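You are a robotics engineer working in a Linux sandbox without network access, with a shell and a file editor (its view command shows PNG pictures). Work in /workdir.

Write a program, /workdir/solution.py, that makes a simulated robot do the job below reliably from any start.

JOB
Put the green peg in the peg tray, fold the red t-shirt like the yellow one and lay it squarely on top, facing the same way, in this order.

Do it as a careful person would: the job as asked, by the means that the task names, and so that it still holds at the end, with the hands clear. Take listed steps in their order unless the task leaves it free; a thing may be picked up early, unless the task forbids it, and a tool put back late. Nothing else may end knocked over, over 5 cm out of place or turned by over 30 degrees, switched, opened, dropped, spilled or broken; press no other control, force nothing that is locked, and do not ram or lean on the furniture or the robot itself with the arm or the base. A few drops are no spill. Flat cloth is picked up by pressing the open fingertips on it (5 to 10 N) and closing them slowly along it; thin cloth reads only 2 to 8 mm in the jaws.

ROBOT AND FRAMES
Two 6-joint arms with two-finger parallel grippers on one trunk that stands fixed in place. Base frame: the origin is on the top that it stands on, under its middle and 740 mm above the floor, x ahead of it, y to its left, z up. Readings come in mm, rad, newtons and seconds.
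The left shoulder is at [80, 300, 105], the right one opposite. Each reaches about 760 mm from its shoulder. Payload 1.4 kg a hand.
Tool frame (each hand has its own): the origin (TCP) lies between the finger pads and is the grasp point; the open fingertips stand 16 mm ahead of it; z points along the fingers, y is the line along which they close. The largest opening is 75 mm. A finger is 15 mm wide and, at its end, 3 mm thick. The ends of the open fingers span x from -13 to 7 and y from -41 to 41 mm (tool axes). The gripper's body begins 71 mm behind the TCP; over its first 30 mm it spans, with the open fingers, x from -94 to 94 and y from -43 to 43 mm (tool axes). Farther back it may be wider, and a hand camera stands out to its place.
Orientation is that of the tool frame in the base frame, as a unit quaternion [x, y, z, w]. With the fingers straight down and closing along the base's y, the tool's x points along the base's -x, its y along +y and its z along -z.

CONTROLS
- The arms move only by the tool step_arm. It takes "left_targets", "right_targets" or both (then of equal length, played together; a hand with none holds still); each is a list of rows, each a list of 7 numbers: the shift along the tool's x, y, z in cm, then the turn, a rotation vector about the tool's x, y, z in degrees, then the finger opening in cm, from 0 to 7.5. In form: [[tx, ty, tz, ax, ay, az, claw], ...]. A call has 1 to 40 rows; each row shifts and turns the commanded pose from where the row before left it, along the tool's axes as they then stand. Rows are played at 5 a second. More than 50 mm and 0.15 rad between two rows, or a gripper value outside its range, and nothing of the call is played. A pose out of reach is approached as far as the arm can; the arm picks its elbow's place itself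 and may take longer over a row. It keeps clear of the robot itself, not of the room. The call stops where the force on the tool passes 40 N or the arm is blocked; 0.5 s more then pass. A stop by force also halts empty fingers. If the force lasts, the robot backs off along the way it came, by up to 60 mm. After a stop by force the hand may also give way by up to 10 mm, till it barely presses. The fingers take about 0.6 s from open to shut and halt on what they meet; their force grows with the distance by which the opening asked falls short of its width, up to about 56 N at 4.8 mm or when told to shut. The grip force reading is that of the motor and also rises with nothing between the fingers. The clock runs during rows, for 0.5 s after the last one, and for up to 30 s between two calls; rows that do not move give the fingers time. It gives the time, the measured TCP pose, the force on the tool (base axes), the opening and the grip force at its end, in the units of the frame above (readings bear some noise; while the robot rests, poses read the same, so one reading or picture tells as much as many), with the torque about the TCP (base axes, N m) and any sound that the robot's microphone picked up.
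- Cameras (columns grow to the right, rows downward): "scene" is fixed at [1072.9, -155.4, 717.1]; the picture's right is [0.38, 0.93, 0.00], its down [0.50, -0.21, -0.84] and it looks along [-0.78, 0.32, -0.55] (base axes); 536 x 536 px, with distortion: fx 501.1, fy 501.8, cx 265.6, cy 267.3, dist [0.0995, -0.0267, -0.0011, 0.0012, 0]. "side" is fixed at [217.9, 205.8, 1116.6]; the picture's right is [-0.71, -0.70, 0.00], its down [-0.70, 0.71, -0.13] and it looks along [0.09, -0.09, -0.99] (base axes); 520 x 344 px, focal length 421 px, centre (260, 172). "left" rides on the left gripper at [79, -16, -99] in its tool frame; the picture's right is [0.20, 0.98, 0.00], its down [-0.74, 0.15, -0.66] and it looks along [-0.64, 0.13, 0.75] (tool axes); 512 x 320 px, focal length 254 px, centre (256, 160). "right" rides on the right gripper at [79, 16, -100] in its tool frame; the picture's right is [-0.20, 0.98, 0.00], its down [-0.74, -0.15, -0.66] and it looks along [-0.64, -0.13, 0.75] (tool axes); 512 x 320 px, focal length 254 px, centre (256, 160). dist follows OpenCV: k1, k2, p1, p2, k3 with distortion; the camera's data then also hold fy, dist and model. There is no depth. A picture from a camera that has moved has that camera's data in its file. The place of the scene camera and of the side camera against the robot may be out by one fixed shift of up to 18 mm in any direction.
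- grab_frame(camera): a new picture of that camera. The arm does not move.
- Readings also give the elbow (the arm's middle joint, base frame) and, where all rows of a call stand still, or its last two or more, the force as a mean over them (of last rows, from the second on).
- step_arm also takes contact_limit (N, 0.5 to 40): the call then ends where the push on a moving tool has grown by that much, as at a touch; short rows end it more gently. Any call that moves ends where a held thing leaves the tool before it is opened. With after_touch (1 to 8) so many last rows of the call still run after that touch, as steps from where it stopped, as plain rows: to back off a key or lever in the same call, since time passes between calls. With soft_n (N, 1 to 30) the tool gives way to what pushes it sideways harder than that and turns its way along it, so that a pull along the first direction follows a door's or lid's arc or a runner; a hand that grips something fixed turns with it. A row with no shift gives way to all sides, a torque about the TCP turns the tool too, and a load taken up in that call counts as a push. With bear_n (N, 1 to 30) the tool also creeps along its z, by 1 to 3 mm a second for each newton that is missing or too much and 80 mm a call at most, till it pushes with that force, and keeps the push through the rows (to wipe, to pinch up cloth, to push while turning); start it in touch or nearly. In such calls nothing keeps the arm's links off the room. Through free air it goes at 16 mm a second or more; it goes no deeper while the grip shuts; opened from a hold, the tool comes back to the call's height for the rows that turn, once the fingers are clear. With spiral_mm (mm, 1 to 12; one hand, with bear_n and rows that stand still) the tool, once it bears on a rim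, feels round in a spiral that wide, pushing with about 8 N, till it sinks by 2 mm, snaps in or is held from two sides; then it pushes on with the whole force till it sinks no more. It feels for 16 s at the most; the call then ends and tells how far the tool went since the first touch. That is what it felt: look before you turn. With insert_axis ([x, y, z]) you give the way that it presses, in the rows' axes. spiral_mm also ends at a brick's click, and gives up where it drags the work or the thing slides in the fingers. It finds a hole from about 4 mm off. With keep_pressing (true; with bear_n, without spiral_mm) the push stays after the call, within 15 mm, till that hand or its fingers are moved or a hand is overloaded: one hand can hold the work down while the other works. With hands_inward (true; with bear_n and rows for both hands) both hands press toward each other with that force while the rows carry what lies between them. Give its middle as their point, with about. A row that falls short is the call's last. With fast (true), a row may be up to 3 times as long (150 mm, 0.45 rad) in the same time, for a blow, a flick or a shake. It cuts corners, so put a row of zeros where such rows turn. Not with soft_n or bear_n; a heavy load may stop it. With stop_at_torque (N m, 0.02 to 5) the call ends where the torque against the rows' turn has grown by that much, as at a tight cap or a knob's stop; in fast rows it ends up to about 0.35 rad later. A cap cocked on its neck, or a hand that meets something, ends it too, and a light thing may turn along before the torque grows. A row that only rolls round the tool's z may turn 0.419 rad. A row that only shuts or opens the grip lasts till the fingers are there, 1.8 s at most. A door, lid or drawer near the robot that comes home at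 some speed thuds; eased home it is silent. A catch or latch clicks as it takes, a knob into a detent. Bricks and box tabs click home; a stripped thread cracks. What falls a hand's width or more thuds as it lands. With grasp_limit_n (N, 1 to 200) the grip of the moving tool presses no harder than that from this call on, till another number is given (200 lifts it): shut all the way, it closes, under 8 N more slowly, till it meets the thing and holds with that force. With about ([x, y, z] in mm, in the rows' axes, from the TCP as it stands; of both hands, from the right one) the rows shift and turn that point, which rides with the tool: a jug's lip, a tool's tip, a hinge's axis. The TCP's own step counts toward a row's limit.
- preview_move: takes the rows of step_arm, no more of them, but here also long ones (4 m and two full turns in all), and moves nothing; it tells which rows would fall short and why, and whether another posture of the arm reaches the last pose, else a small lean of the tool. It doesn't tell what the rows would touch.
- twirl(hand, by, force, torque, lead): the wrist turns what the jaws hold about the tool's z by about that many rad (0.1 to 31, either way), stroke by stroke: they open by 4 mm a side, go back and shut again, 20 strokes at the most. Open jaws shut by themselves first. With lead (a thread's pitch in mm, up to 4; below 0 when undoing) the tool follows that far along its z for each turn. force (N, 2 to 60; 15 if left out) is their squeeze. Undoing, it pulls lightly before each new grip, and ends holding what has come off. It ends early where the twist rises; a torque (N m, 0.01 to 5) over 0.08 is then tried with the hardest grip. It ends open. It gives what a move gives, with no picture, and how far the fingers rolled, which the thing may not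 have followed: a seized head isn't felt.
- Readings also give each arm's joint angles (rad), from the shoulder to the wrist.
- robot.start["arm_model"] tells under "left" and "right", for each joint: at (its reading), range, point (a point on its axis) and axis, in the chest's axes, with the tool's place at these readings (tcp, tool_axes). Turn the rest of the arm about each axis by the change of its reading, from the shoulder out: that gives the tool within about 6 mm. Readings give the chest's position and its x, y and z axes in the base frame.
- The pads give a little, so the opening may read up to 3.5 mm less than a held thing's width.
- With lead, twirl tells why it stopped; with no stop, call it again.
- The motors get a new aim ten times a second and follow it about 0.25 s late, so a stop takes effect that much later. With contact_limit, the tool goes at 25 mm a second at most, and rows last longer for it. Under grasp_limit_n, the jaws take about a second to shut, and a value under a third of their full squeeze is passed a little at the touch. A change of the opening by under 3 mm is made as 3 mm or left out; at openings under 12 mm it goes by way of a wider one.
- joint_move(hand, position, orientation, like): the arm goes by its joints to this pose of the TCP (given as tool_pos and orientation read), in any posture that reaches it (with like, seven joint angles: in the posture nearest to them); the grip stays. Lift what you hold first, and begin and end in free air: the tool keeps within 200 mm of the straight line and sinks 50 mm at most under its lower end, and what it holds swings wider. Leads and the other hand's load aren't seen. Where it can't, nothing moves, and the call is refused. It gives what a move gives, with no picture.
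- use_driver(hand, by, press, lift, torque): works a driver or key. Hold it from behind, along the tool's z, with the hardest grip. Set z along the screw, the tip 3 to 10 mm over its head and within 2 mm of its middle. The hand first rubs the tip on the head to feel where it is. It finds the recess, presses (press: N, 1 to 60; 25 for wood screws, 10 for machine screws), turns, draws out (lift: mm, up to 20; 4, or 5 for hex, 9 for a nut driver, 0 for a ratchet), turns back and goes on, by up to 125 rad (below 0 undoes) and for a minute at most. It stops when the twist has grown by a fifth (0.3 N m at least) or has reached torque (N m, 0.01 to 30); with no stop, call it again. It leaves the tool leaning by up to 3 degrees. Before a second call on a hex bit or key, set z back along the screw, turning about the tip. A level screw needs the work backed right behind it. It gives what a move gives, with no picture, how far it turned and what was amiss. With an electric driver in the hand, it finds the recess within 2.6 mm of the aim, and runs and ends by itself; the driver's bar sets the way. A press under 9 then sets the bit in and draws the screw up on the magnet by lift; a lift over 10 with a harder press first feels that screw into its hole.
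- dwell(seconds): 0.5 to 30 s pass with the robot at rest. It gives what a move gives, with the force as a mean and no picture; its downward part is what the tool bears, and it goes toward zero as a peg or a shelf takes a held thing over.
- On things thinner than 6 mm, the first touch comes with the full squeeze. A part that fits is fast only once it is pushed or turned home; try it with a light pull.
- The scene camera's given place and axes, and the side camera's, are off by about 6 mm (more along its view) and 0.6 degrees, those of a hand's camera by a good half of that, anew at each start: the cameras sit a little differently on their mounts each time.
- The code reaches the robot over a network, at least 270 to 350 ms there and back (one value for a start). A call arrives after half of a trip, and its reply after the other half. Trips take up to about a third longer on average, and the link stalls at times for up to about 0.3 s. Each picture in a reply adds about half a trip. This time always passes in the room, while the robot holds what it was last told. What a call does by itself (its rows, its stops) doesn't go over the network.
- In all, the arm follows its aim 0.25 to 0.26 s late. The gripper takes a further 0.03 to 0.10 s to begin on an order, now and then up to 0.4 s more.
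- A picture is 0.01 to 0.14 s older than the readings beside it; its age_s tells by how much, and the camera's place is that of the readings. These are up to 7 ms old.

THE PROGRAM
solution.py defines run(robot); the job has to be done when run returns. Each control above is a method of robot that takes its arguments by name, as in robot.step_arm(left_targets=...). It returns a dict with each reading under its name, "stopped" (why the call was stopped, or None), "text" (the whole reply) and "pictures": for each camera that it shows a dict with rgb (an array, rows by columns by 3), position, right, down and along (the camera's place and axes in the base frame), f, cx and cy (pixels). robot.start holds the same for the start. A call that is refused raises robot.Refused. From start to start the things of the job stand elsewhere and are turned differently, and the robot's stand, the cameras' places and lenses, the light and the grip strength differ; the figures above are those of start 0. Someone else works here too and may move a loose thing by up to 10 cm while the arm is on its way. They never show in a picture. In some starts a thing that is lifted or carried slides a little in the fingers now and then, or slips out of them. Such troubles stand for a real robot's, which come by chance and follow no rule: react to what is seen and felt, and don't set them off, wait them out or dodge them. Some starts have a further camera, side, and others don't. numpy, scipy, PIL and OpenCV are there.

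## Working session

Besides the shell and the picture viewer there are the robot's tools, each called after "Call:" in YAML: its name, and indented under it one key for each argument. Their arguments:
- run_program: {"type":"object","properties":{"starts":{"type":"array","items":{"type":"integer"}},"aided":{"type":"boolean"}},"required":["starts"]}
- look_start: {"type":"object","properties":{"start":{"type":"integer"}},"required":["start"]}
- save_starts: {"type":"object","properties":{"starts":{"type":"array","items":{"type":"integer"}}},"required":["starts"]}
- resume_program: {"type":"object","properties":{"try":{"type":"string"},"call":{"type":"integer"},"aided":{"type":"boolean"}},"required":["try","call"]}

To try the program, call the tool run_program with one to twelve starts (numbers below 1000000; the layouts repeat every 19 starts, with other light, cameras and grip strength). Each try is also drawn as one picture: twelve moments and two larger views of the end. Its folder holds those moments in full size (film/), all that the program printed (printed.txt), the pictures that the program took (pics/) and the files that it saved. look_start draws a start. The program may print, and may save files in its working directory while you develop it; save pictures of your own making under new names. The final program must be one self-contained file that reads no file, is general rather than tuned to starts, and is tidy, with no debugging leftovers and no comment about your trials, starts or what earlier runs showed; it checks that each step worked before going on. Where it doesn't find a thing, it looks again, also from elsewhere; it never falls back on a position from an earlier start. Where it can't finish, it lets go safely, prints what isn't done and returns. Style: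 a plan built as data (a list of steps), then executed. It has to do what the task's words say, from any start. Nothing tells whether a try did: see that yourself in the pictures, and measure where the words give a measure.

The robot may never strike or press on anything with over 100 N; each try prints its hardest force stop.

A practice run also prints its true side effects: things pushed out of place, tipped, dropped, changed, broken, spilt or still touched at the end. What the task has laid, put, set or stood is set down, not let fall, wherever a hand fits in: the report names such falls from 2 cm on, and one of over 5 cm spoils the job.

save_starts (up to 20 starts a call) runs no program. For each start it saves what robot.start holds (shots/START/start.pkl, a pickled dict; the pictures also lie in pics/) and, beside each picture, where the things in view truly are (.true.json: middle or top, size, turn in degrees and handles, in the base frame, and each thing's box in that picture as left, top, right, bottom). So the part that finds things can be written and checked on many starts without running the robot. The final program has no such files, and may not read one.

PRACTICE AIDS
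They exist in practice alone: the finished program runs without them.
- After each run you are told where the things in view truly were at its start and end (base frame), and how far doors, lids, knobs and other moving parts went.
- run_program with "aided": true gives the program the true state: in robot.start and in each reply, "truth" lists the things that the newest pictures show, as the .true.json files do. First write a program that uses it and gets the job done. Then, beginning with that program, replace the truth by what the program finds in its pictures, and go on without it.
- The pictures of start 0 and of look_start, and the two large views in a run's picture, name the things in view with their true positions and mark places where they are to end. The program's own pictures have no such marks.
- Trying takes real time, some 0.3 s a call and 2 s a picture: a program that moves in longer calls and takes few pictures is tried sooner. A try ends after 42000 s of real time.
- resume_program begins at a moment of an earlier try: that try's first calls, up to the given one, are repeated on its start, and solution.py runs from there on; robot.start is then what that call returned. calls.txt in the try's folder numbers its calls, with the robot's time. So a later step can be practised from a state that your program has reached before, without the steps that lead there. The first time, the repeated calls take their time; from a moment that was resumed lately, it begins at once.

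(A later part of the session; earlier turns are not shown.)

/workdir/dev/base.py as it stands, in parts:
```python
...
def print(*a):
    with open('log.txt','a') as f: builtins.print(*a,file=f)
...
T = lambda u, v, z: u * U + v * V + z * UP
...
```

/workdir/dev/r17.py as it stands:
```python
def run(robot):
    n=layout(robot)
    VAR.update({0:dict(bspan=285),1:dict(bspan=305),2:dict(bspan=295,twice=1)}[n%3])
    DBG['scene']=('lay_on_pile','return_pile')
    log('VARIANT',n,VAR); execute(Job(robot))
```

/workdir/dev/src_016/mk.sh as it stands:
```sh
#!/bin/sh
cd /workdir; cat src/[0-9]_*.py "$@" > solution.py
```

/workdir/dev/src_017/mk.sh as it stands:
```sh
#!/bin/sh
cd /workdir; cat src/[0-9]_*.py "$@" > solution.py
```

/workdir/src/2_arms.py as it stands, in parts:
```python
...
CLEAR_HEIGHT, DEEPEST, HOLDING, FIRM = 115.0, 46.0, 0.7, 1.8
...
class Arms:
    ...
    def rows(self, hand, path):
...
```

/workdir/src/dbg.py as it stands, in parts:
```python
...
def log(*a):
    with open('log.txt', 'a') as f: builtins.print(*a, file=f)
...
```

View /workdir/runs/019_start0/film.png

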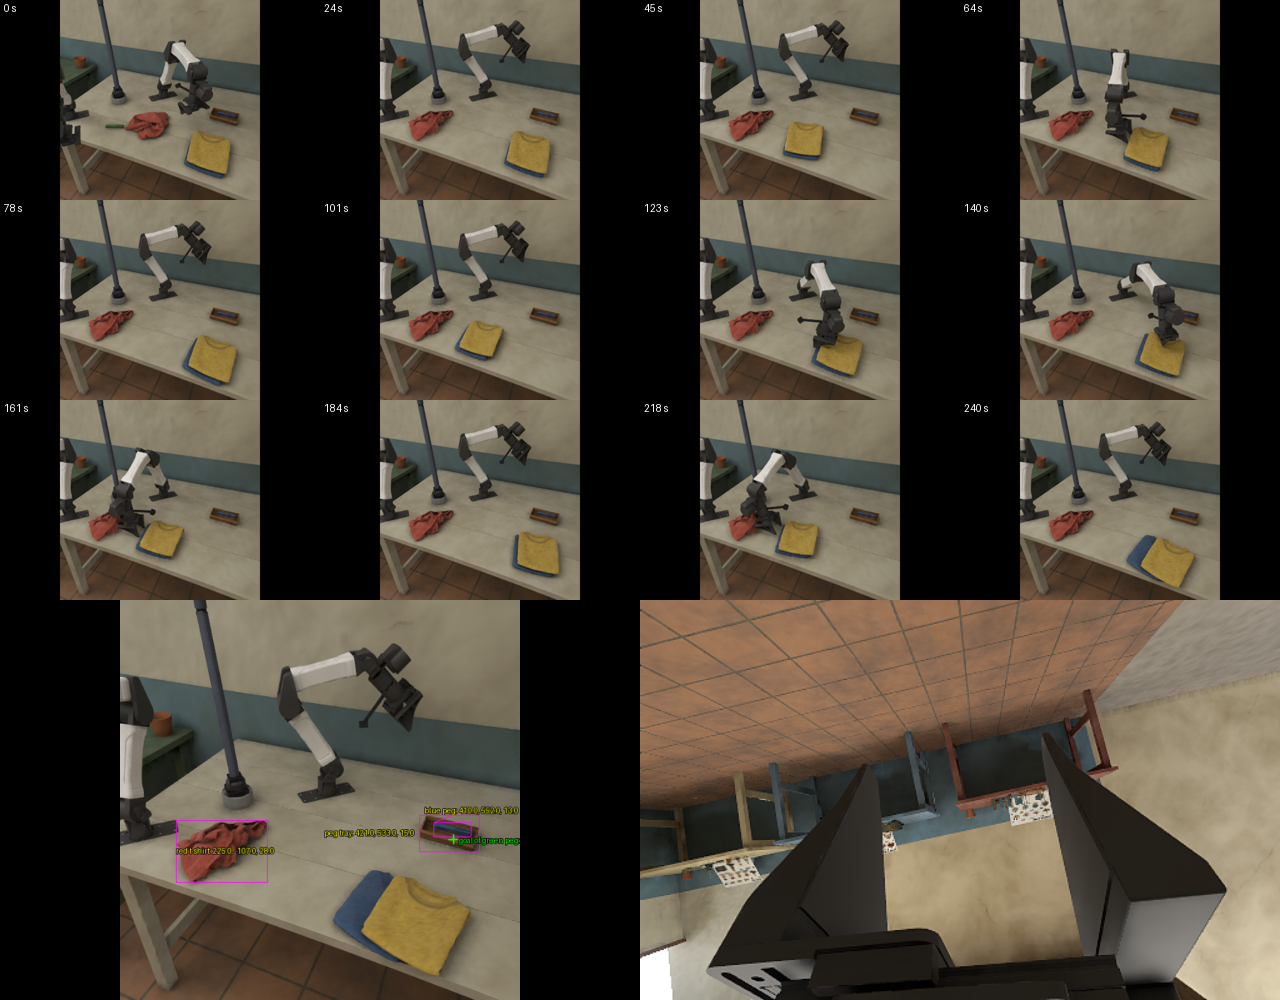

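```bash
cd /workdir; cat > dev/t18.py <<'E'
import sys,re,glob,ast
run=sys.argv[1]; rows=[]
for d in sorted(glob.glob(f'/workdir/runs/{run}_start*'),key=lambda d:int(d.split('start')[1])):
    s=d.split('start')[1]; cyc=None; k=0
    for l in open(d+'/log.txt'):
        if l.startswith('CYCLE'): cyc=dict(s=s,v=int(l.split()[1]),push=[],sb='',k=k,piles=[]); k+=1; rows.append(cyc)
        elif l.startswith('SETBACK') and cyc: cyc['sb']=l[:70].strip()
        elif l.startswith('   pile') and cyc:
            m=re.match(r'\s+pile \[(.*?)\] (-?\d+)',l); cyc['piles'].append([round(float(a)) for a in m[1].split()[:2]]+[int(m[2])])
        elif l.startswith('SLAB pushing'):
            m=re.match(r'SLAB (\w+) (\[.*\]) tip \[(.*?)\] line (\d+) tilt (\d+) F \[(.*?)\]',l); T={n:(*c[:2],round(a)) for n,c,a in ast.literal_eval(m[2])}
            cyc['push'].append((T.get('yellow'),T.get('blue'),[round(float(a)) for a in m[3].split()],int(m[4]),int(m[5]),[round(float(a)) for a in m[6].split()]))
def rel(x): return '(%4d %4d %3d|%s)'%(*x[0],'%+3d %+3d %+3d'%tuple(a-b for a,b in zip(x[0],x[1])) if x[1] else '     ?     ') if x and x[0] else ' '*27
for c in sorted(rows,key=lambda c:c['v']):
    P=c['push']
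    print('v',c['v'],'s%3s k%d'%(c['s'],c['k']),c['piles'],P and rel(P[0]),P and rel(P[-1]),' '.join('%d/%d'%(p[2][2],p[5][2]) for p in P),'dv',' '.join('%d'%(p[2][1]-p[1][1]) for p in P if p[1]),c['sb'])
E
python3 dev/t18.py 019
```

```text
v 0 s  0 k0 [[644, -208, 93], [422, -214, 104]] ( 415 -226 103| +9  +0  +3) ( 612 -244  86| +4  +2  +3) 4/-3 4/-3 14/4 15/5 dv 13 22 12 18 
v 0 s  2 k2 [[758, -234, 98], [418, -210, 119]] ( 400 -221 117| +3  +5  +3) ( 670 -316  56|+57 -28 -10) 37/1 35/5 36/2 36/1 35/0 dv 15 39 41 58 74 
v 0 s  3 k1 [[748, -140, 96], [458, -154, 109]] ( 472 -171 107|     ?     ) ( 718 -201  87|-232 -60  -4) 6/-3 8/2 8/2 7/0 7/0 dv -11 -11 
v 0 s  4 k0 [[696, -182, 93], [420, -172, 94]] ( 416 -166  93| +3  +1  +2) ( 699 -177  85|+10  -2  +1) 8/-2 11/0 10/1 12/0 14/2 dv 6 -3 -3 -2 -2 
v 0 s  5 k3 [[624, -180, 92], [414, -186, 91]] ( 402 -180  91| -1  +1  +2) ( 614 -185  90| +8  +0  +4) 4/-1 0/-1 11/0 16/8 dv -14 -12 -7 -6 
v 0 s  7 k1 [[756, -236, 104], [414, -232, 119]] ( 422 -226 118| -9  +0  +2) ( 762 -254  93| -4  -6  +2) 9/4 10/-3 11/0 12/-1 10/-1 13/-1 dv -6 6 20 37 29 18 
v 0 s  8 k0 [[816, -154, 90], [412, -162, 96]] ( 393 -167  95| +5  -1  +2) ( 752 -168  97|+38  +6 +10) 3/-2 2/-2 16/3 17/10 18/13 19/15 dv 6 6 8 4 8 7 
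v 0 s  9 k3 [[718, -172, 118], [616, -176, 125]] ( 617 -181 132|+122 +139  -5) ( 715 -199 132|+220 +121  -5) 3/2 10/0 14/2 dv 177 162 146 
v 0 s 11 k1 [[400, -168, 101], [832, -132, 114], [396, -138, 111]] ( 381 -146 111| -5  +1  +4) ( 769 -150 117| -6  +4  +5) 28/7 32/6 33/3 33/1 32/1 32/2 dv 11 25 36 27 15 4 
v 0 s 12 k0 [[644, -220, 90], [420, -226, 96]] ( 425 -217  95| +5  -1  +2) ( 613 -210  95| +3  -1  +2) 1/0 4/0 14/1 7/-1 dv -12 -13 -10 -10 
v 0 s 13 k3 [[624, -154, 93], [420, -168, 95]] ( 431 -176  96|+18  -1  +2) ( 634 -177  94|+13  -3  +2) 3/2 6/-3 5/-1 8/0 dv 2 10 8 9 
v 0 s 14 k2 [[710, -230, 94], [414, -206, 98]] ( 414 -211  99|+22  +1 +11) ( 731 -204 111|+24  +1 +12) 7/3 9/1 14/0 12/0 12/-1 dv 5 4 11 14 6 
v 1 s  0 k1 [[666, -238, 86], [410, -216, 93]] ( 402 -228  92|+15  +4  +4) ( 593 -243  87|+20  -2  +0) 5/-2 12/3 12/8 12/10 dv 13 11 11 15 
v 1 s  2 k3 [[732, -316, 55], [426, -214, 55]] ( 405 -221  54|+53 -30  -7) ( 589 -148 124|+61 +51  -3) 40/-1 39/1 38/1 38/1 38/11 dv -27 -35 -36 -20 -22 
v 1 s  3 k2 [[740, -186, 88], [408, -164, 90]] ( 423 -181  88|     ?     ) ( 748 -171  87|-204 -29  -4) 6/-2 7/-1 7/2 6/3 7/-1 2/10 dv -14 -16 
v 1 s  4 k1 [[704, -182, 86], [410, -172, 86]] ( 407 -166  85|+10  -1  +1) ( 679 -184  82|+18  -2  +0) 4/1 11/1 13/6 12/5 12/9 dv -3 -6 -5 -2 2 
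v 1 s  5 k0 [[614, -170, 100], [402, -188, 98]] ( 390 -182  98| +7  +0  +2) ( 579 -183  92| +0  +2  +3) -1/-3 1/-1 4/1 2/-1 dv -12 -2 2 7 
v 1 s  7 k2 [[756, -260, 95], [414, -232, 95]] ( 422 -226  96| -2  -7  +2) ( 747 -272  70|+14 -15  -4) -1/2 6/1 9/3 10/6 10/19 8/16 dv -15 -4 5 6 7 22 
v 1 s  8 k1 [[796, -160, 98], [408, -162, 102]] ( 390 -168  99|+44  +8 +10) ( 537 -177  88|+188  -1  +0) 24/0 26/-1 23/-2 25/-2 26/1 31/1 dv 15 15 21 22 18 18 
v 1 s  9 k0 [[744, -216, 91], [424, -206, 93]] ( 419 -207  91| +4  +2  +1) ( 655 -210 101|+41  -2  -4) 10/-1 17/3 17/5 22/5 19/18 dv 13 6 1 -9 -14 
v 1 s 11 k2 [[396, -138, 111], [834, -154, 120], [388, -136, 120]] ( 378 -145 119|-22 +13  +6) ( 769 -191 108|+19 +24 +14) 15/-1 17/0 16/1 18/2 16/2 8/5 dv 27 51 56 63 66 64 
v 1 s 12 k1 [[646, -214, 101], [408, -234, 104]] ( 412 -224 103| +5  -1  +3) ( 607 -217  98| +5  -1  +1) 4/-3 6/-2 5/0 7/-1 dv -14 -6 -12 -9 
v 1 s 13 k0 [[612, -160, 89], [406, -164, 92]] ( 417 -173  91| +3  +1  +3) ( 618 -182  85|+17  -1  +0) 3/-2 9/5 9/3 9/5 dv 12 13 17 19 
v 1 s 14 k3 [[732, -196, 114], [414, -214, 116]] ( 413 -222 115|+22  +4 +11) ( 665 -266  90|+179 -48  -1) 18/-1 21/0 21/0 19/-1 21/11 dv 11 16 18 20 12 
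v 2 s  0 k2 [[620, -224, 90], [412, -216, 93]] ( 404 -226  91|+21  -3  +0) ( 631 -215  94|+20  -3  +1) 5/-1 2/2 0/2 1/0 dv 4 2 0 2 
v 2 s  2 k0 [[738, -210, 95], [412, -210, 103]] ( 394 -220 102| +9  +1  +2) ( 696 -238  95| +9  +0  +3) 33/2 31/7 30/7 31/4 29/7 dv 9 30 35 33 20 
v 2 s  3 k3 [[728, -154, 89], [412, -164, 90]] ( 428 -182  90|     ?     ) ( 762 -144 103|-192  -3 +11) 4/0 3/0 2/0 4/0 4/-2 3/-2 dv -21 -12 -12 
v 2 s  4 k2 [[684, -190, 83], [414, -174, 83]] ( 410 -168  82|+17  -1  +0) ( 708 -168  87|+20  +0  +1) 10/0 11/2 10/2 10/1 11/3 dv -1 -12 -10 -10 -10 
v 2 s  5 k1 [[630, -184, 99], [404, -188, 98]] ( 392 -182  98| +3  -1  +2) ( 578 -177  91| -4  +2  +3) -1/4 -2/0 0/0 0/0 dv -19 -15 -2 -5 
v 2 s  7 k3 [[752, -280, 73], [428, -234, 69]] ( 436 -228  70|+14 -15  -5) ( 729 -193  94|+25 -11  -3) 8/0 9/1 7/0 9/-1 9/-2 dv -21 -40 -40 -43 -43 
v 2 s  8 k2 [[548, -174, 89], [434, -162, 90]] ( 421 -165  88|+183  +4  -4) ( 458 -165  94|+215  +4  +1) 24/0 23/0 23/-1 24/-1 25/-2 24/2 dv 6 4 5 17 16 13 
v 2 s  9 k1 [[678, -212, 97], [420, -216, 101]] ( 414 -218  99|+41  -2  -5) ( 624 -238  91|+227 -15  -3) 31/-1 31/0 31/-1 31/0 32/0 dv 2 3 4 3 8 
v 2 s 11 k3 [[388, -136, 120], [844, -218, 103], [440, -136, 99]] ( 429 -144  98|+17 +24 +13) ( 797 -183  91|+16 +22 +11) 3/5 6/0 6/2 5/2 5/2 5/12 dv 39 43 46 48 51 51 
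v 2 s 12 k2 [[644, -220, 102], [408, -232, 105]] ( 413 -223 104| +3  -1  +1) ( 603 -218  95| -1  -2  +1) 3/-2 2/0 2/0 2/-1 dv -14 -8 -9 -6 
v 2 s 13 k1 [[608, -174, 85], [412, -164, 88]] ( 422 -173  88|+18  +0  +1) ( 638 -153  94|+20  -2  +1) 3/6 4/3 2/0 5/-1 dv 5 4 5 -6 
v 2 s 14 k0 [[704, -200, 96], [410, -212, 101]] ( 410 -218 100| +8  +0  +2) ( 672 -226  97| +1  -2  +3) 7/-1 6/0 8/0 8/-1 7/0 dv 3 15 20 24 24 
v 3 s  0 k3 [[680, -198, 98], [398, -220, 102]] ( 389 -232 101|+21  +0  +1) ( 610 -275  79|+49 -14  +2) 17/-1 20/10 20/19 20/13 dv 6 14 23 31 
v 3 s  2 k1 [[756, -218, 102], [398, -220, 107]] ( 380 -230 107| +9  +3  +3) ( 735 -243  98|+12  +2  +3) 32/2 33/5 29/9 30/6 30/7 30/6 dv 9 26 37 39 33 23 
v 3 s  3 k0 [[754, -152, 88], [388, -164, 84]] ( 404 -180  84|     ?     ) ( 767 -158  96|-178 -17  +4) 4/3 4/-1 10/-1 8/1 8/4 8/1 dv 2 2 3 -6 -17 
v 3 s  4 k3 [[712, -172, 88], [408, -176, 88]] ( 404 -170  87|+20  +0  +1) ( 699 -133 120|+46 +22  +0) 20/4 25/3 25/5 26/5 26/4 dv -3 -21 -28 -33 -40 
v 3 s  5 k2 [[624, -180, 95], [390, -194, 96]] ( 378 -187  94| -2  -2  +2) ( 574 -174  91| -4  +1  +2) 4/0 -1/0 2/-1 7/0 dv -20 -18 -14 -12 
v 3 s  7 k0 [[752, -224, 100], [392, -240, 107]] ( 401 -235 106| +8  +1  +3) ( 760 -231 101| +1  -1  +2) 12/0 11/3 13/-2 18/1 15/0 15/1 dv -6 -2 10 5 13 -3 
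v 3 s  8 k3 [[472, -162, 96], [394, -164, 91]] ( 382 -168  91|+186  +4  -5) ( 455 -164  96|     ?     ) 21/7 22/0 20/-1 22/-1 20/-2 22/0 20/-2 dv 6 7 11 15 22 22 
v 3 s  9 k2 [[652, -226, 98], [420, -222, 96]] ( 417 -229  95|+188  +6  -5) ( 687 -179 117|+148 +101  -4) 27/0 30/3 30/2 30/4 31/5 dv 13 17 29 37 52 
v 3 s 11 k0 [[796, -150, 103], [796, -150, 103], [400, -168, 101]] ( 389 -178 100| +9  +0  +2) ( 759 -129 110| +2  +0  +3) 7/0 6/0 9/-2 7/0 8/0 7/-1 dv 4 -2 -10 -7 -14 -28 
v 3 s 12 k3 [[640, -222, 98], [400, -242, 102]] ( 403 -233 100| +1  -2  +0) ( 598 -208  97| +3  -2  +2) 7/-1 6/0 6/-1 14/4 dv -21 -26 -28 -32 
v 3 s 13 k2 [[628, -144, 94], [402, -166, 96]] ( 412 -175  96|+21  +0  +1) ( 601 -165  89|+14  +0  +1) 6/0 4/0 5/1 9/0 dv 7 2 2 -1 
v 3 s 14 k1 [[710, -214, 102], [400, -218, 106]] ( 399 -225 106| +2  -1  +3) ( 671 -230  90| +6  +0  +2) 10/0 8/-1 10/-2 17/2 20/7 dv 2 8 10 10 9 
```

```bash
cd /workdir; cp solution.py dev/sol_019.py; src/mk.sh src/dbg.py dev/r17.py; cat dev/vt.py; python3 dev/fin.py 018; for s in 76 77 78 79 80 84 88 89 90 91 92 93; do echo -n "$s "; grep -E "there|RELEASE" runs/018_start$s/log.txt | tail -2 | sed 's/array//g' | tr '\n' ' ' | tr -s ' '; echo; done
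```

```text
"""check detection on saved starts"""
import sys,pickle,glob,json,importlib.util,numpy as np,cv2,math,time
sys.path.insert(0,'/workdir/dev')
from col import truth,STARTS
from mont import mont
def loadsol():
    spec=importlib.util.spec_from_file_location('sol','/workdir/solution.py'); S=importlib.util.module_from_spec(spec); spec.loader.exec_module(S); return S
S=loadsol()
class R:
    def __init__(s,d): s.start=d
COL={'red':(0,0,255),'brown':(0,80,140),'yellow':(0,255,255),'green':(0,255,0),'blue':(255,0,0)}
def paint(v,z=10):
    px=v.pixels(S.GRID+z*S.UP); im=cv2.remap(v.picture['rgb'][:,:,::-1].copy(),px,None,cv2.INTER_LINEAR)
    known=v.sample(z)[1]; im[known==0]//=3
    for c in COL:
        m=np.uint8(v.map([c],z)>0); cs=cv2.findContours(m,cv2.RETR_LIST,cv2.CHAIN_APPROX_NONE)[0]; cv2.drawContours(im,[k for k in cs if len(k)>6],-1,COL[c],1)
    return im
if __name__=='__main__':
    cam=sys.argv[1]; ims=[]
    for s in map(int,sys.argv[2:]):
        d=pickle.load(open(f'/workdir/shots/{s}/start.pkl','rb')); a=S.Arms(R(d)); v=S.View(cam,d['pictures'][cam],a)
        im=paint(v); e=v.front_edge(); r=int(S.cell_of(S.at(0,e))[1]); im[r,::4]=255; im=im[::-1].copy()
        cv2.putText(im,f'{s} {e:.0f}',(5,20),0,0.7,(0,255,255),2); ims.append(im[30:,50:650])
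    cv2.imwrite('/workdir/dev/o.png',mont(ims,3))
  76 LL LR UR UL ( -91  -95) ( +92  -78) ( +78 +125) ( -99 +113) neck (  -2 +116 z47) mid ( -7  +9) top 81 yaw 93
  77 LL LR UR UL (-102  -91) ( +76  -91) ( +79 +123) ( -89 +113) neck ( +11 +132 z39) mid ( -7  +8) top 82 yaw 90
  78 LL LR UR UL (-122 -100) ( +91  -81) ( +76 +137) (-104  +97) neck (  +1 +126 z39) mid (-13  +6) top 74 yaw 100
  79 LL LR UR UL (-103  -96) ( +79  -81) ( +80 +125) (-104 +111) neck (  +4 +122 z58) mid (-14 +11) top 75 yaw 93
  80 LL LR UR UL ( -93  -86) ( +84  -74) ( +86 +122) ( -81 +125) neck (  -7 +125 z53) mid ( -4 +17) top 77 yaw 94
  84 LL LR UR UL ( -84  -95) ( +92  -79) ( +77 +132) ( -94 +103) neck ( +14 +132 z29) mid ( -6 +11) top 79 yaw 98
  88 LL LR UR UL ( -90  -85) ( +93  -84) ( +56 +150) (-103 +123) neck ( +11 +136 z30) mid ( -3 +15) top 78 yaw 91
  89 LL LR UR UL ( -66  -95) (+112  -84) ( +95 +119) ( -89 +115) neck ( +11 +111 z50) mid ( +8  +8) top 73 yaw 90
  90 LL LR UR UL (-112  -85) ( +83  -88) ( +73 +146) (-100 +104) neck ( +22 +138 z24) mid ( -8 +11) top 73 yaw 107
  91 LL LR UR UL ( -73  -92) (+112  -88) ( +92 +118) ( -85 +112) neck ( +24 +128 z40) mid (+12  +9) top 73 yaw 97
  92 LL LR UR UL (-321 -161) (-191 -166) (-149 +179) (-337 +179) neck (-137   -7 z 3) mid (-241 +19) top 30 yaw 92
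  93 LL LR UR UL (-106  -78) ( +64  -82) ( +84 +137) ( -77 +128) neck ( +18 +132 z34) mid (-13 +23) top 79 yaw 88
76  there {'right': ([ 4.1, -0.7, -0. ]), 'left': ([-4. , -0.3, 0. ])} RELEASE {'left': [69.0, 69.0, 66.0], 'right': [63.0, -53.0, 70.0]} [4.9, 2.6] 
77  there {'right': ([-11., -19., 0.]), 'left': ([ 1., -0., -0.])} RELEASE {'left': [67.0, 70.0, 64.0], 'right': [64.0, -68.0, 65.0]} [5.1, 3.5] 
78  there {'right': ([ -1.8, -11.6, 0. ]), 'left': ([-1. , -0.2, 0. ])} RELEASE {'left': [63.0, 69.0, 63.0], 'right': [62.0, -61.0, 64.0]} [4.8, 4.5] 
79  there {'right': ([ 1.7, -9.9, -0. ]), 'left': ([ 2. , 0.1, -0. ])} RELEASE {'left': [65.0, 77.0, 64.0], 'right': [61.0, -58.0, 62.0]} [6.0, 4.2] 
80  there {'right': ([ 7.8, -11.5, -0. ]), 'left': ([ 7. , 0.5, -0. ])} RELEASE {'left': [64.0, 79.0, 64.0], 'right': [61.0, -56.0, 64.0]} [3.7, 2.9] 
84  there {'right': ([ 0.7, -5. , -0. ]), 'left': ([ 2. , 0.3, -0. ])} RELEASE {'left': [55.0, 84.0, 58.0], 'right': [56.0, -48.0, 66.0]} [4.6, 4.6] 
88  there {'right': ([ 5.4, -10.8, -0. ]), 'left': ([-4. , -0.1, 0. ])} RELEASE {'left': [69.0, 65.0, 65.0], 'right': [64.0, -69.0, 67.0]} [5.0, 3.6] 
89  there {'right': ([7., 7., 0.]), 'left': ([ 1., -0., -0.])} RELEASE {'left': [66.0, 78.0, 65.0], 'right': [67.0, -56.0, 78.0]} [4.8, 4.2] 
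90  there {'right': ([ 3., -20., 0.]), 'left': ([ 1. , 0.3, -0. ])} RELEASE {'left': [63.0, 71.0, 65.0], 'right': [64.0, -68.0, 63.0]} [4.8, 4.1] 
91  there {'right': ([13.7, 3.7, 0. ]), 'left': ([ 3. , 0.4, -0. ])} RELEASE {'left': [68.0, 70.0, 67.0], 'right': [68.0, -65.0, 74.0]} [4.6, 3.8] 
92  there None there None 
93  there {'right': ([ -5. , -19.8, 0. ]), 'left': ([ 9. , -0.5, -0. ])} RELEASE {'left': [45.0, 78.0, 53.0], 'right': [54.0, -60.0, 56.0]} [4.8, 2.6] 
```

View /workdir/dev/o.png

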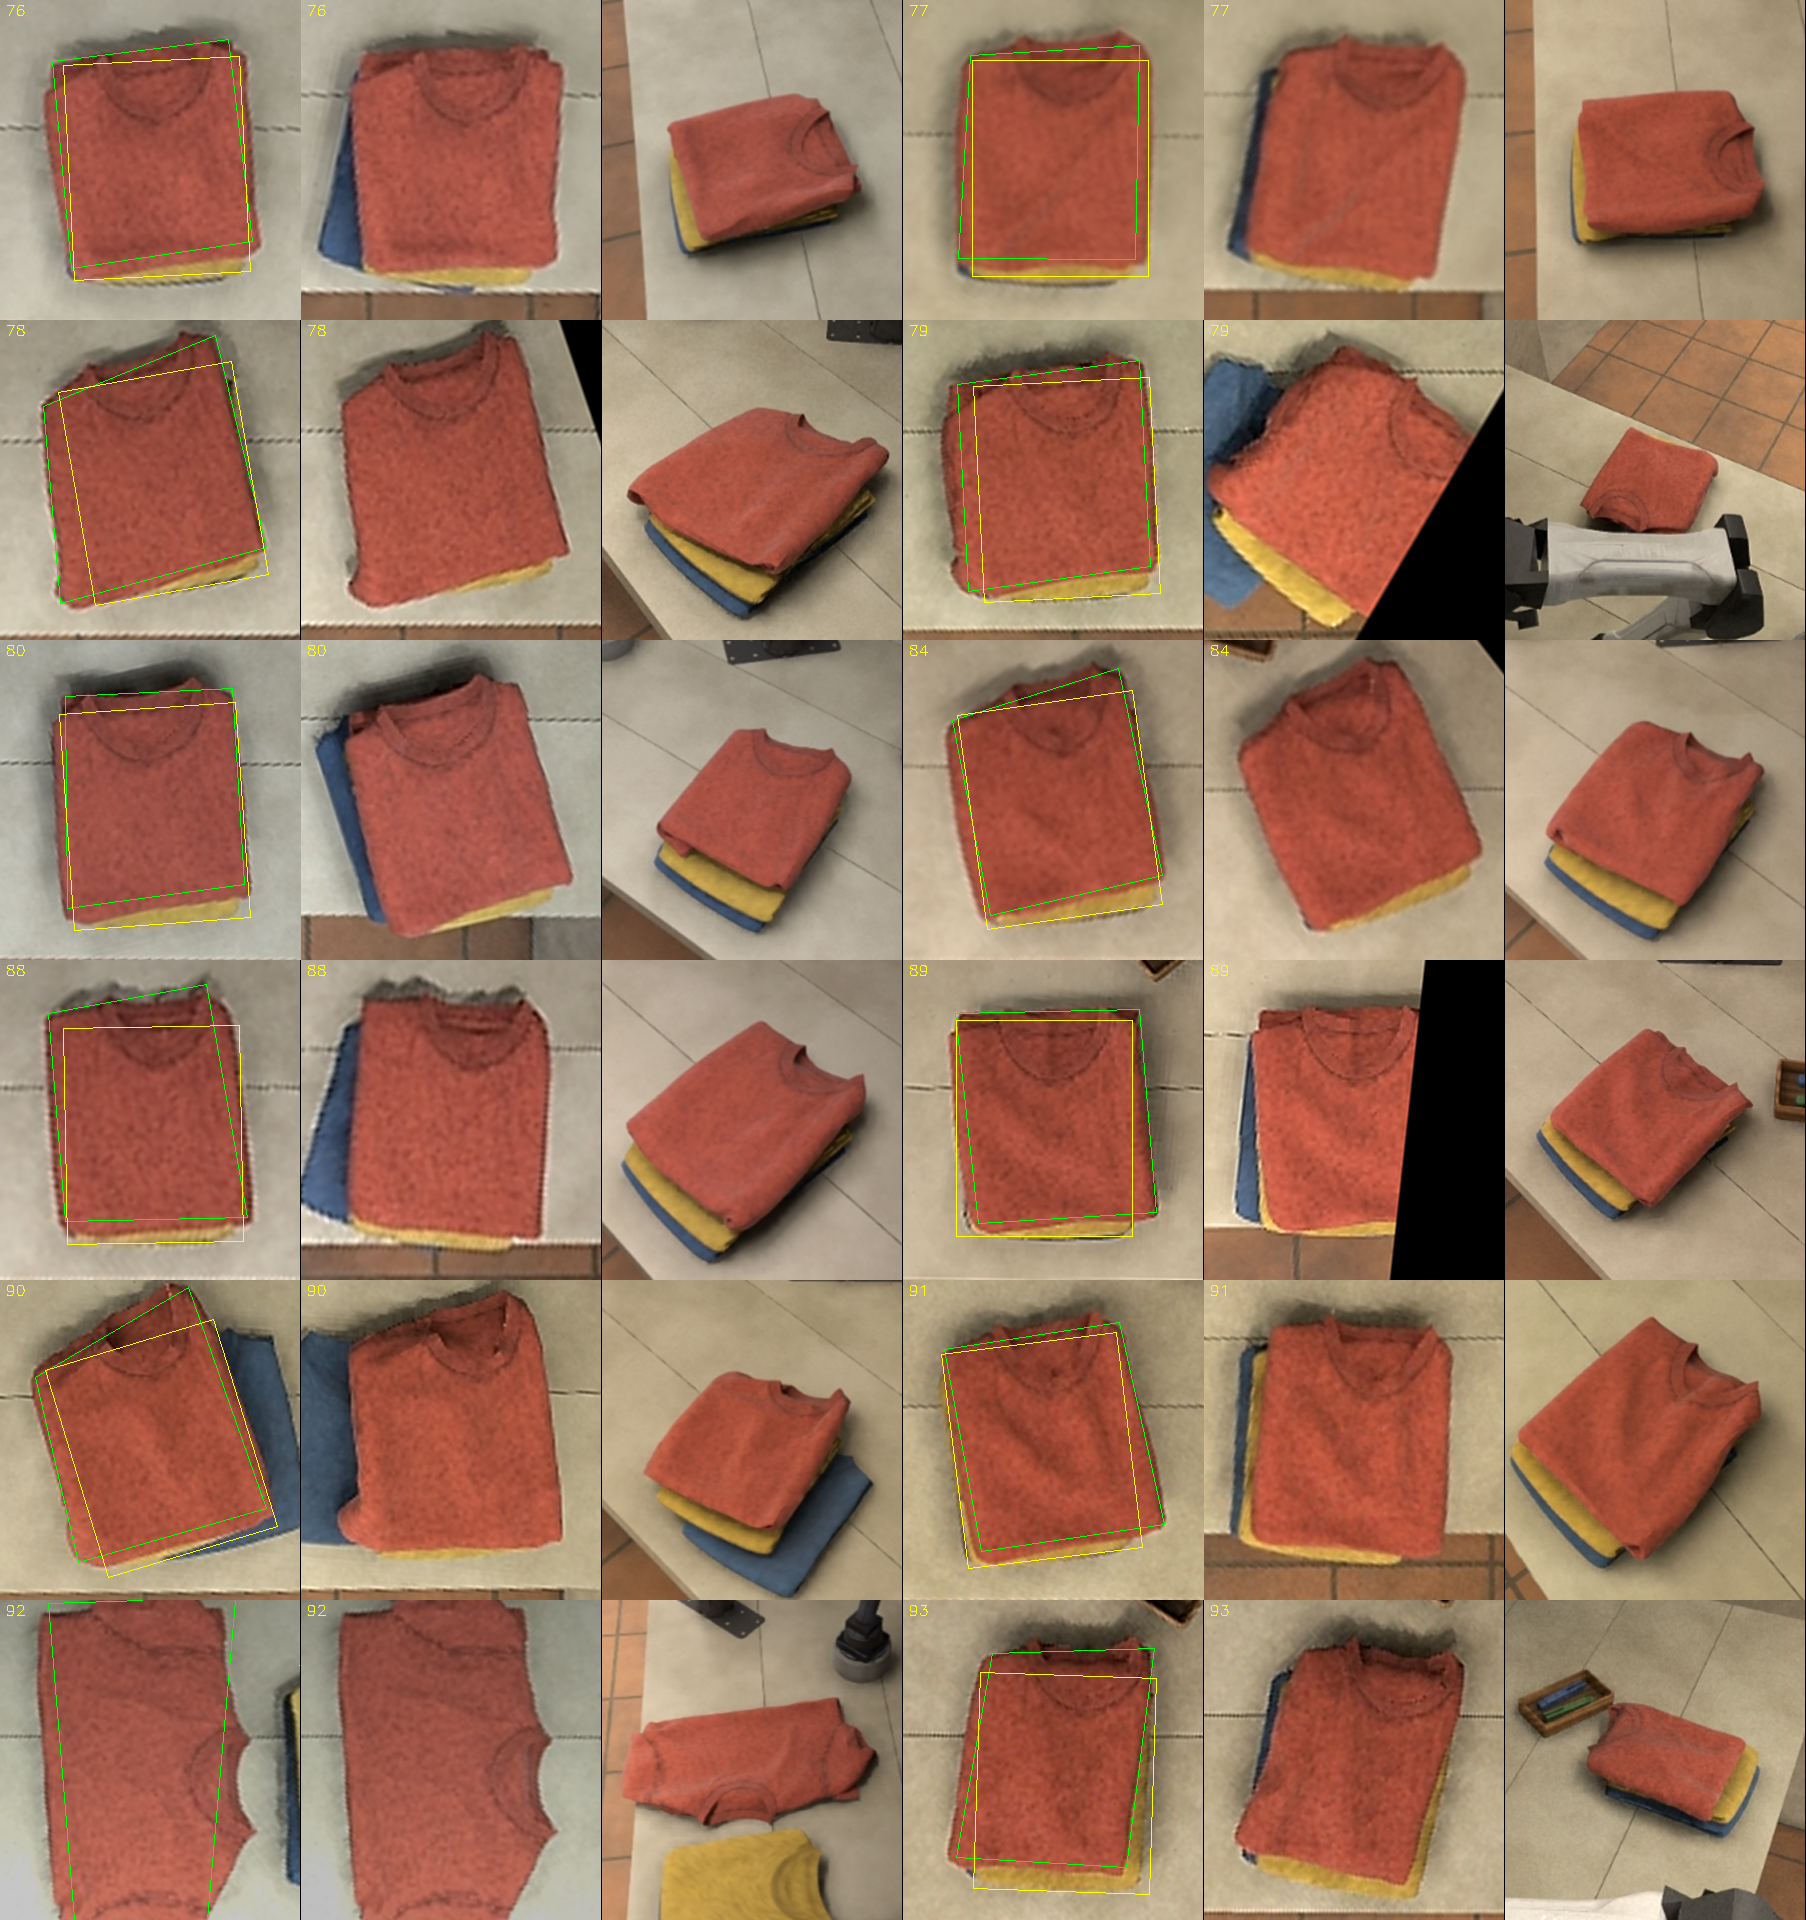

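```bash
cd /workdir; awk '/== fetch_pile/,/== lay_on_pile/' runs/018_start90/log.txt | cut -c1-220; echo; awk '/== fetch_pile/,/== lay_on_pile/' runs/018_start78/log.txt | cut -c1-220;  echo; awk '/== lay_on_pile/,/SETBACK/' runs/018_start92/log.txt | cut -c1-220 | head -24
```

```text
== fetch_pile call 64
[178.4s real 2480] fetch_pile rows 18  
     left at [ 684.  -209.2   99.1] err [-0.3 -1.8 12.1] jerr [-0.4 -1.4  0.3 -0.4  0.7  0.1] tilt 35 open 0.0 F [-10.5  -0.8  -2.8]
[182.0s real 2493] fetch_pile rows 14  
     left at [ 684.1 -201.5   38.3] err [ 20.8 -13.9  39.7] jerr [ 0.1 -3.  -1.5 -3.3  0.5  0.1] tilt 28 open 0.0 F [ 5.8 -0.2 11.6]
[187.1s real 2520] fetch_pile rows 21  
     left at [ 412.7 -223.5   38.6] err [25.9  3.3 18.3] jerr [ 1.3 -1.6 -1.7  0.9  4.8  1.1] tilt 5 open 0.0 F [8.1 1.6 9.5]
[188.9s real 2527] fetch_pile rows 5  
     left at [ 386.4 -229.8  134.6] err [ 1.  -2.1  4.6] jerr [ 0.2 -0.2 -0.7 -0.  -0.2 -0.4] tilt 11 open 0.0 F [ 3.6 -0.1  3.6]
[192.7s real 2537] fetch_pile rows 15  
     left at [474.1 299.8 234.8] err [-3.3 -6.6  1.9] jerr [-1.4 -1.2  0.2  0.9  0.9 -0.8] tilt 46 open 0.0 F [1.5 0.5 2.2]
     right at [-132.8 -538.   243.4] err [ 2.6 -1.  -2.3] jerr [ 0.1  0.6 -0.1  0.   0.6  0.2] tilt 45 open 29.9 F [-1.9  1.5 -3.3]
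   truth [[232, -74, 2], [216, -331, 1], [194, -383, 1], [188, -31, 10]] neck [321, -236, 4] open 0.48 top 39.0
   pile [ 436. -214.   39.] 107 true [([703, -206, 31], 93.0), ([699, -206, 10], 90.0)]
   done? fetch_pile True
   done? lay_on_pile False
== lay_on_pile call 70

== fetch_pile call 66
   STANCE fetch_pile left [ 694.  -224.1   42. ] tilt 33 off 1 slant 0.0
[192.3s real 2991] fetch_pile rows 19  
     left at [ 693.5 -225.9   93.3] err [-0.5 -1.8  6.3] jerr [-0.5 -0.4 -0.4  0.2  1.1  0.1] tilt 38 open 0.0 F [-9.9 -0.7 -1.9]
[195.8s real 3004] fetch_pile rows 13  
     left at [ 695.5 -219.4   40.9] err [ 22.2 -15.   42.4] jerr [ 0.  -2.9 -1.5 -3.8  0.8  0.2] tilt 33 open 0.0 F [-6.1 -1.5  6.6]
[201.1s real 3028] fetch_pile rows 22  
     left at [ 398.6 -220.9   36.2] err [22.4  3.2 15.6] jerr [ 0.9 -1.  -2.   1.4  4.7  0.8] tilt 5 open 0.0 F [ 7.6 -1.1  7.6]
[202.9s real 3037] fetch_pile rows 5  
     left at [ 371.4 -221.9  134.7] err [-3.3  3.2  4.7] jerr [-0.1 -0.7  0.   0.8 -0.4 -0.7] tilt 9 open 0.0 F [-0.1  0.9  1.3]
[206.7s real 3044] fetch_pile rows 15  
     left at [473.1 301.1 238.4] err [-4.3 -5.3  5.5] jerr [-0.9 -1.3 -0.4  1.1  0.7 -0.7] tilt 46 open 0.0 F [0.5 0.2 3.3]
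     right at [-131.8 -533.3  247.3] err [3.6 3.7 1.7] jerr [ 0.2 -0.7  0.1  0.4  0.9  0.2] tilt 46 open 30.0 F [-0.8 -0.6 -3.6]
   truth [[262, -127, 2], [257, -373, 2], [174, -386, -4], [206, -49, 1]] neck [298, -243, 6] open 0.49 top 35.0
   pile [ 424. -214.   39.] 101 true [([717, -221, 31], 95.0), ([711, -220, 10], 92.0)]
   done? fetch_pile True
   done? lay_on_pile False
== lay_on_pile call 72

== lay_on_pile call 53
   collar [ 320.1 -213.8    8. ] -> (array([ 308.5, -220.6,    8. ]), 0.704766035079956)
   hinge off/tilt [(4, 24), (30, 43), (32, 58), (38, 50), (60, 50), (52, 50), (23, 16), (15, 8)]
   hinge off/tilt [(2, 28), (16, 44), (4, 51), (6, 29), (5, 22), (8, 22), (7, 20), (7, 20)]
   hinge off/tilt [(1, 13), (4, 40), (21, 44), (37, 24), (54, 19), (47, 17), (24, 22), (16, 24)]
   hinge off/tilt [(1, 13), (3, 41), (7, 58), (12, 36), (18, 27), (7, 17), (1, 8), (2, 6)]
   hinge off/tilt [(1, 26), (3, 28), (5, 36), (38, 44), (1, 46), (30, 49), (24, 42), (18, 29), (20, 26), (20, 23), (6, 21), (6, 20), (7, 19), (7, 20), (7, 20), (7, 20)]
[149.9s real 1958] lay_on_pile rows 24  
     right at [ 511.7 -307.1  104.2] err [ 3.  -0.3  6.2] jerr [-0.1 -0.2 -0.  -1.   0.3 -0.1] tilt 50 open 0.0 F [-6.9 -4.9 -1.6]
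     left at [ 497.3 -161.8  106. ] err [-3.5 -3.8  8. ] jerr [-0.1 -0.7 -0.7  0.5 -1.3 -0.2] tilt 21 open 0.0 F [ 2.  -1.   2.3]
   rim None
   there None
   SETBACK act the edge of the yellow thing is not where it was
== lay_on_pile call 59
   collar [ 320.1 -213.8    8. ] -> (array([ 308.5, -220.6,    8. ]), 0.7245761752128601)
   hinge off/tilt [(4, 24), (30, 43), (32, 58), (38, 50), (60, 50), (52, 50), (24, 22), (16, 8)]
   hinge off/tilt [(2, 28), (16, 44), (4, 51), (6, 29), (5, 22), (8, 22), (7, 20), (7, 20)]
   hinge off/tilt [(1, 13), (4, 40), (21, 44), (37, 24), (54, 19), (47, 17), (24, 22), (16, 24)]
   hinge off/tilt [(1, 13), (3, 41), (7, 58), (12, 36), (18, 27), (7, 17), (1, 8), (2, 6)]
   hinge off/tilt [(1, 26), (3, 28), (5, 36), (38, 44), (1, 46), (30, 49), (23, 41), (18, 29), (20, 26), (20, 23), (18, 23), (7, 20), (7, 20), (7, 20), (7, 20), (7, 20)]
[164.7s real 1992] lay_on_pile rows 24  
     right at [ 509.3 -306.5  101.1] err [0.7 0.3 3.1] jerr [-0.  -0.4  0.5 -0.6  0.3  0. ] tilt 49 open 0.0 F [-7.4 -4.7 -0.9]
     left at [ 496.4 -160.2  101.8] err [-4.5 -2.1  3.8] jerr [-0.2 -0.7  0.2 -0.  -0.9 -0.1] tilt 21 open 0.0 F [ 2.5 -0.6  2. ]
   rim None
```

```bash
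cd /workdir; cat dev/ed.py; cat dev/fake2.py
```

```text
def sub(f,a,b,n=1):
    f='/workdir/src/'+f if '/' not in f else f
    s=open(f).read(); assert a in s,(f,a); open(f,'w').write(s.replace(a,b) if n==0 else s.replace(a,b,n))
def block(f,start,end,new):
    """replace from start up to (not including) end"""
    f='/workdir/src/'+f if '/' not in f else f
    s=open(f).read(); i=s.index(start); j=s.index(end,i+1) if end else len(s); open(f,'w').write(s[:i]+new+s[j:])
"""dry run: kinematic stand-in with drawn maps. python3 dev/fake2.py [-v] starts"""
import sys,pickle,json,glob,os,numpy as np,importlib.util,time,math,cv2
from scipy.spatial.transform import Rotation as Rot
sys.path.insert(0,'/workdir/dev')
from col import truth
def loadsol():
    spec=importlib.util.spec_from_file_location('sol','/workdir/solution.py'); S=importlib.util.module_from_spec(spec); spec.loader.exec_module(S); return S
HALF=[(0,15),(60,-5),(148,35),(243,115),(190,198),(148,178),(148,413)]
def shirt(stage,job,f):
    if stage=='heap': return None
    e=job.edge
    def st(pts,o,deg):
        up=S.toward(math.radians(deg)); return [S.at(*o)-t*up+s*S.left_of(up) for s,t in pts]
    other=[(-s,t) for s,t in HALF[::-1]]
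    d=f.d; b=f.b; deg=-15 if e>-350 else -8
    hb=S.at(b-15,e+335)+413*S.toward(math.radians(deg))-148*S.left_of(S.toward(math.radians(deg)))
    B=st([(225,140),(190,198),(148,178),(148,413)]+other[:-1],hb[:2]+S.at(0,min(305,-45-e)-312)[:2],deg)
    if stage=='open_heap': return [(65+d,-100),(370+d,-28),(372+d,-80),(345+d,-92),(470+d,-280),(300+d,-420),(150+d,-420),(80+d,-280),(0+d,-280)]
    if stage=='spread': return B
    if stage=='fold_in_half': return st([(0,15),(60,-5),(148,35),(190,20),(200,120),(148,178),(148,214),(-148,214),(-148,178),(-200,120),(-190,20),(-148,35),(-60,-5)],(300,job.middle[1]),0)
    return f.pile+S.corners_of((180,219))@S.turned(0.05)[:,:2].T
class Fake:
    class Refused(Exception): pass
    def __init__(s,n):
        s.start=pickle.load(open(f'/workdir/shots/{n}/start.pkl','rb')); s.T=truth(n)
        s.start['truth']=list(s.T.values()); s.r=dict(s.start); s.r['text']=''; s.warn={}
    def say(s,*a):
        key=(S.DBG['tag'],a[0],a[1])
        if key not in s.warn: s.warn[key]=1; S.log('WARN',S.DBG['tag'],*a)
    def step_arm(s,**k):
        r=dict(s.r); P={}
        for h in S.HANDS:
            if h+'_targets' in k:
                p=np.array(r[h+'_tool_pos']);R=Rot.from_quat(r[h+'_orientation']).as_matrix(); rows=k[h+'_targets']; assert 0<len(rows)<=40; P[h]=[]
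                for row in rows:
                    m=3 if k.get('fast') else 1
                    assert np.linalg.norm(row[:3])<=5*m and np.radians(np.linalg.norm(row[3:6]))<=0.15*m and 0<=row[6]<=7.5,row
                    p=p+R@np.array(row[:3])*10; R=R@Rot.from_rotvec(np.radians(row[3:6])).as_matrix()
                    A=S.TO_TABLE@R; tip=S.TO_TABLE@p+A@S.TIP; q=S.joints_for(h,tip,A); P[h].append(q); t,_,b=S.chain(h,q); b=b[0]
                    if min((q-S.LOW).min(),(S.HIGH-q).min())<0.012 or S.length(t[0]-tip)>1: s.say('LIMIT',h,tip,np.degrees(q))
                    c=(np.linalg.norm(np.cross(b,S.POLE),axis=1)-S.RADII).min()
                    if c<52: s.say('POLE',h,tip,round(c))
                    if S.length((tip-S.FOOT[h])[:2])<195 and tip[2]<200: s.say('OWN',h,tip)
                r[h+'_tool_pos']=p.tolist(); r[h+'_orientation']=Rot.from_matrix(R).as_quat().tolist(); r[h+'_opening']=max(16 if S.DBG['tag']=='put_peg' else 3,row[6]*10)
        for h in S.HANDS:
            if h not in P:
                A=S.TO_TABLE@Rot.from_quat(r[h+'_orientation']).as_matrix(); P[h]=[S.joints_for(h,S.TO_TABLE@r[h+'_tool_pos']+A@S.TIP,A)]*len(rows)
        a,b=(S.chain(h,np.array(P[h]))[2] for h in S.HANDS); G=np.linalg.norm(a[:,:,None]-b[:,None],axis=3)-S.RADII[:,None]-S.RADII; c=G.min(); i=np.unravel_index(G.argmin(),G.shape)
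        if c<24: s.say('CLOSE',S.DBG['n'],round(c),'row,ballL,ballR',[int(x) for x in i],'of',len(rows),[S.chain(h,P[h][i[0]])[0][0] for h in S.HANDS])
        r['clock']+=0.85+0.2*len(rows); s.r=r; return r
    def grab_frame(s,camera): return s.start
    def dwell(s,seconds): return s.r
def patch(f):
    def draw(pts):
        m=np.full(S.GRID_SHAPE,-1,np.float32); cv2.fillPoly(m,[S.cell_of(np.array([S.at(*p[:2]) for p in pts]))],1); return m
    def rect(n):
        t=f.T[n]; return S.TO_TABLE@t['centre']+S.corners_of(t['size'][:2])@S.turned(math.radians(t['yaw']-45))[:,:2].T
    f.stage='heap'
    def mp(job,colours,height,views=None):
        c=colours[0]
        if c=='red':
            pts=shirt(f.stage,job,f)
            if pts is None:
                t=f.T['red t-shirt']; oc=np.array(t['own_corners']); A=S.unit((S.TO_TABLE@(oc[3]-oc[2]))*S.FLAT)
                pts=[S.TO_TABLE@t['centre']+a*A+b*S.left_of(A) for a,b in [(-154,35),(-90,-60),(-20,-110),(50,-50),(117,0),(112,30),(0,90),(-100,75)]]
        elif c=='yellow' and hasattr(f,'pile'): pts=f.pile+S.corners_of((176,216))@S.turned(0.05)[:,:2].T
        elif c=='green' and hasattr(f,'peg'): pts=f.peg
        else: pts=rect({'green':'green peg','brown':'peg tray','yellow':'folded yellow t-shirt'}[c])
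        return np.where(S.GRID[...,1]<job.edge,np.float32(-1),draw(pts))
    S.Bench.map=mp
    def drawn(job,r,goal,*a): f.pile=goal*S.FLAT
    def pushed(job,r,rest): f.pile=f.pile+rest
    def released(job,r,*a):
        f.stage=S.DBG['tag']
        if f.stage=='open_heap': f.d=np.clip(job.room()-280,200,230)-215; f.b=np.clip(job.room()-420,100,130)
    def pegged(job,r): f.peg=job.tray.centre+S.corners_of((100,16))@S.turned(job.tray.angle)[:,:2].T
    S.wrap(S.Job,'draw_pile',drawn); S.wrap(S.Job,'push_pile',pushed); S.wrap(S.Bench,'release',released); S.wrap(S.Job,'take_peg',pegged)
    S.View.rim=lambda *a:0.0
    S.View.collar=lambda v,near,up,reach:(near,0.5)
    S.View.front_edge=lambda v: -332. if (S.TO_TABLE@f.T['folded yellow t-shirt']['centre'])[1]>-190 else -382.
if __name__=='__main__':
    os.makedirs('/tmp/fk',exist_ok=True); os.chdir('/tmp/fk')
    for n in [int(a) for a in sys.argv[1:] if a.isdigit()]:
        for x in glob.glob('*'): os.remove(x)
        S=loadsol(); t=time.time(); f=Fake(n); patch(f); S.run(f); print('start',n,'cpu',round(time.time()-t,1),'clock',round(f.r['clock'],1))
        print(''.join(l[:200].rstrip()+'\n' for l in open('log.txt') if '-v' in sys.argv or not l.startswith(('     ','   truth','   box','   again','   miss','   pinch','[','==','VAR'))),end='')
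```

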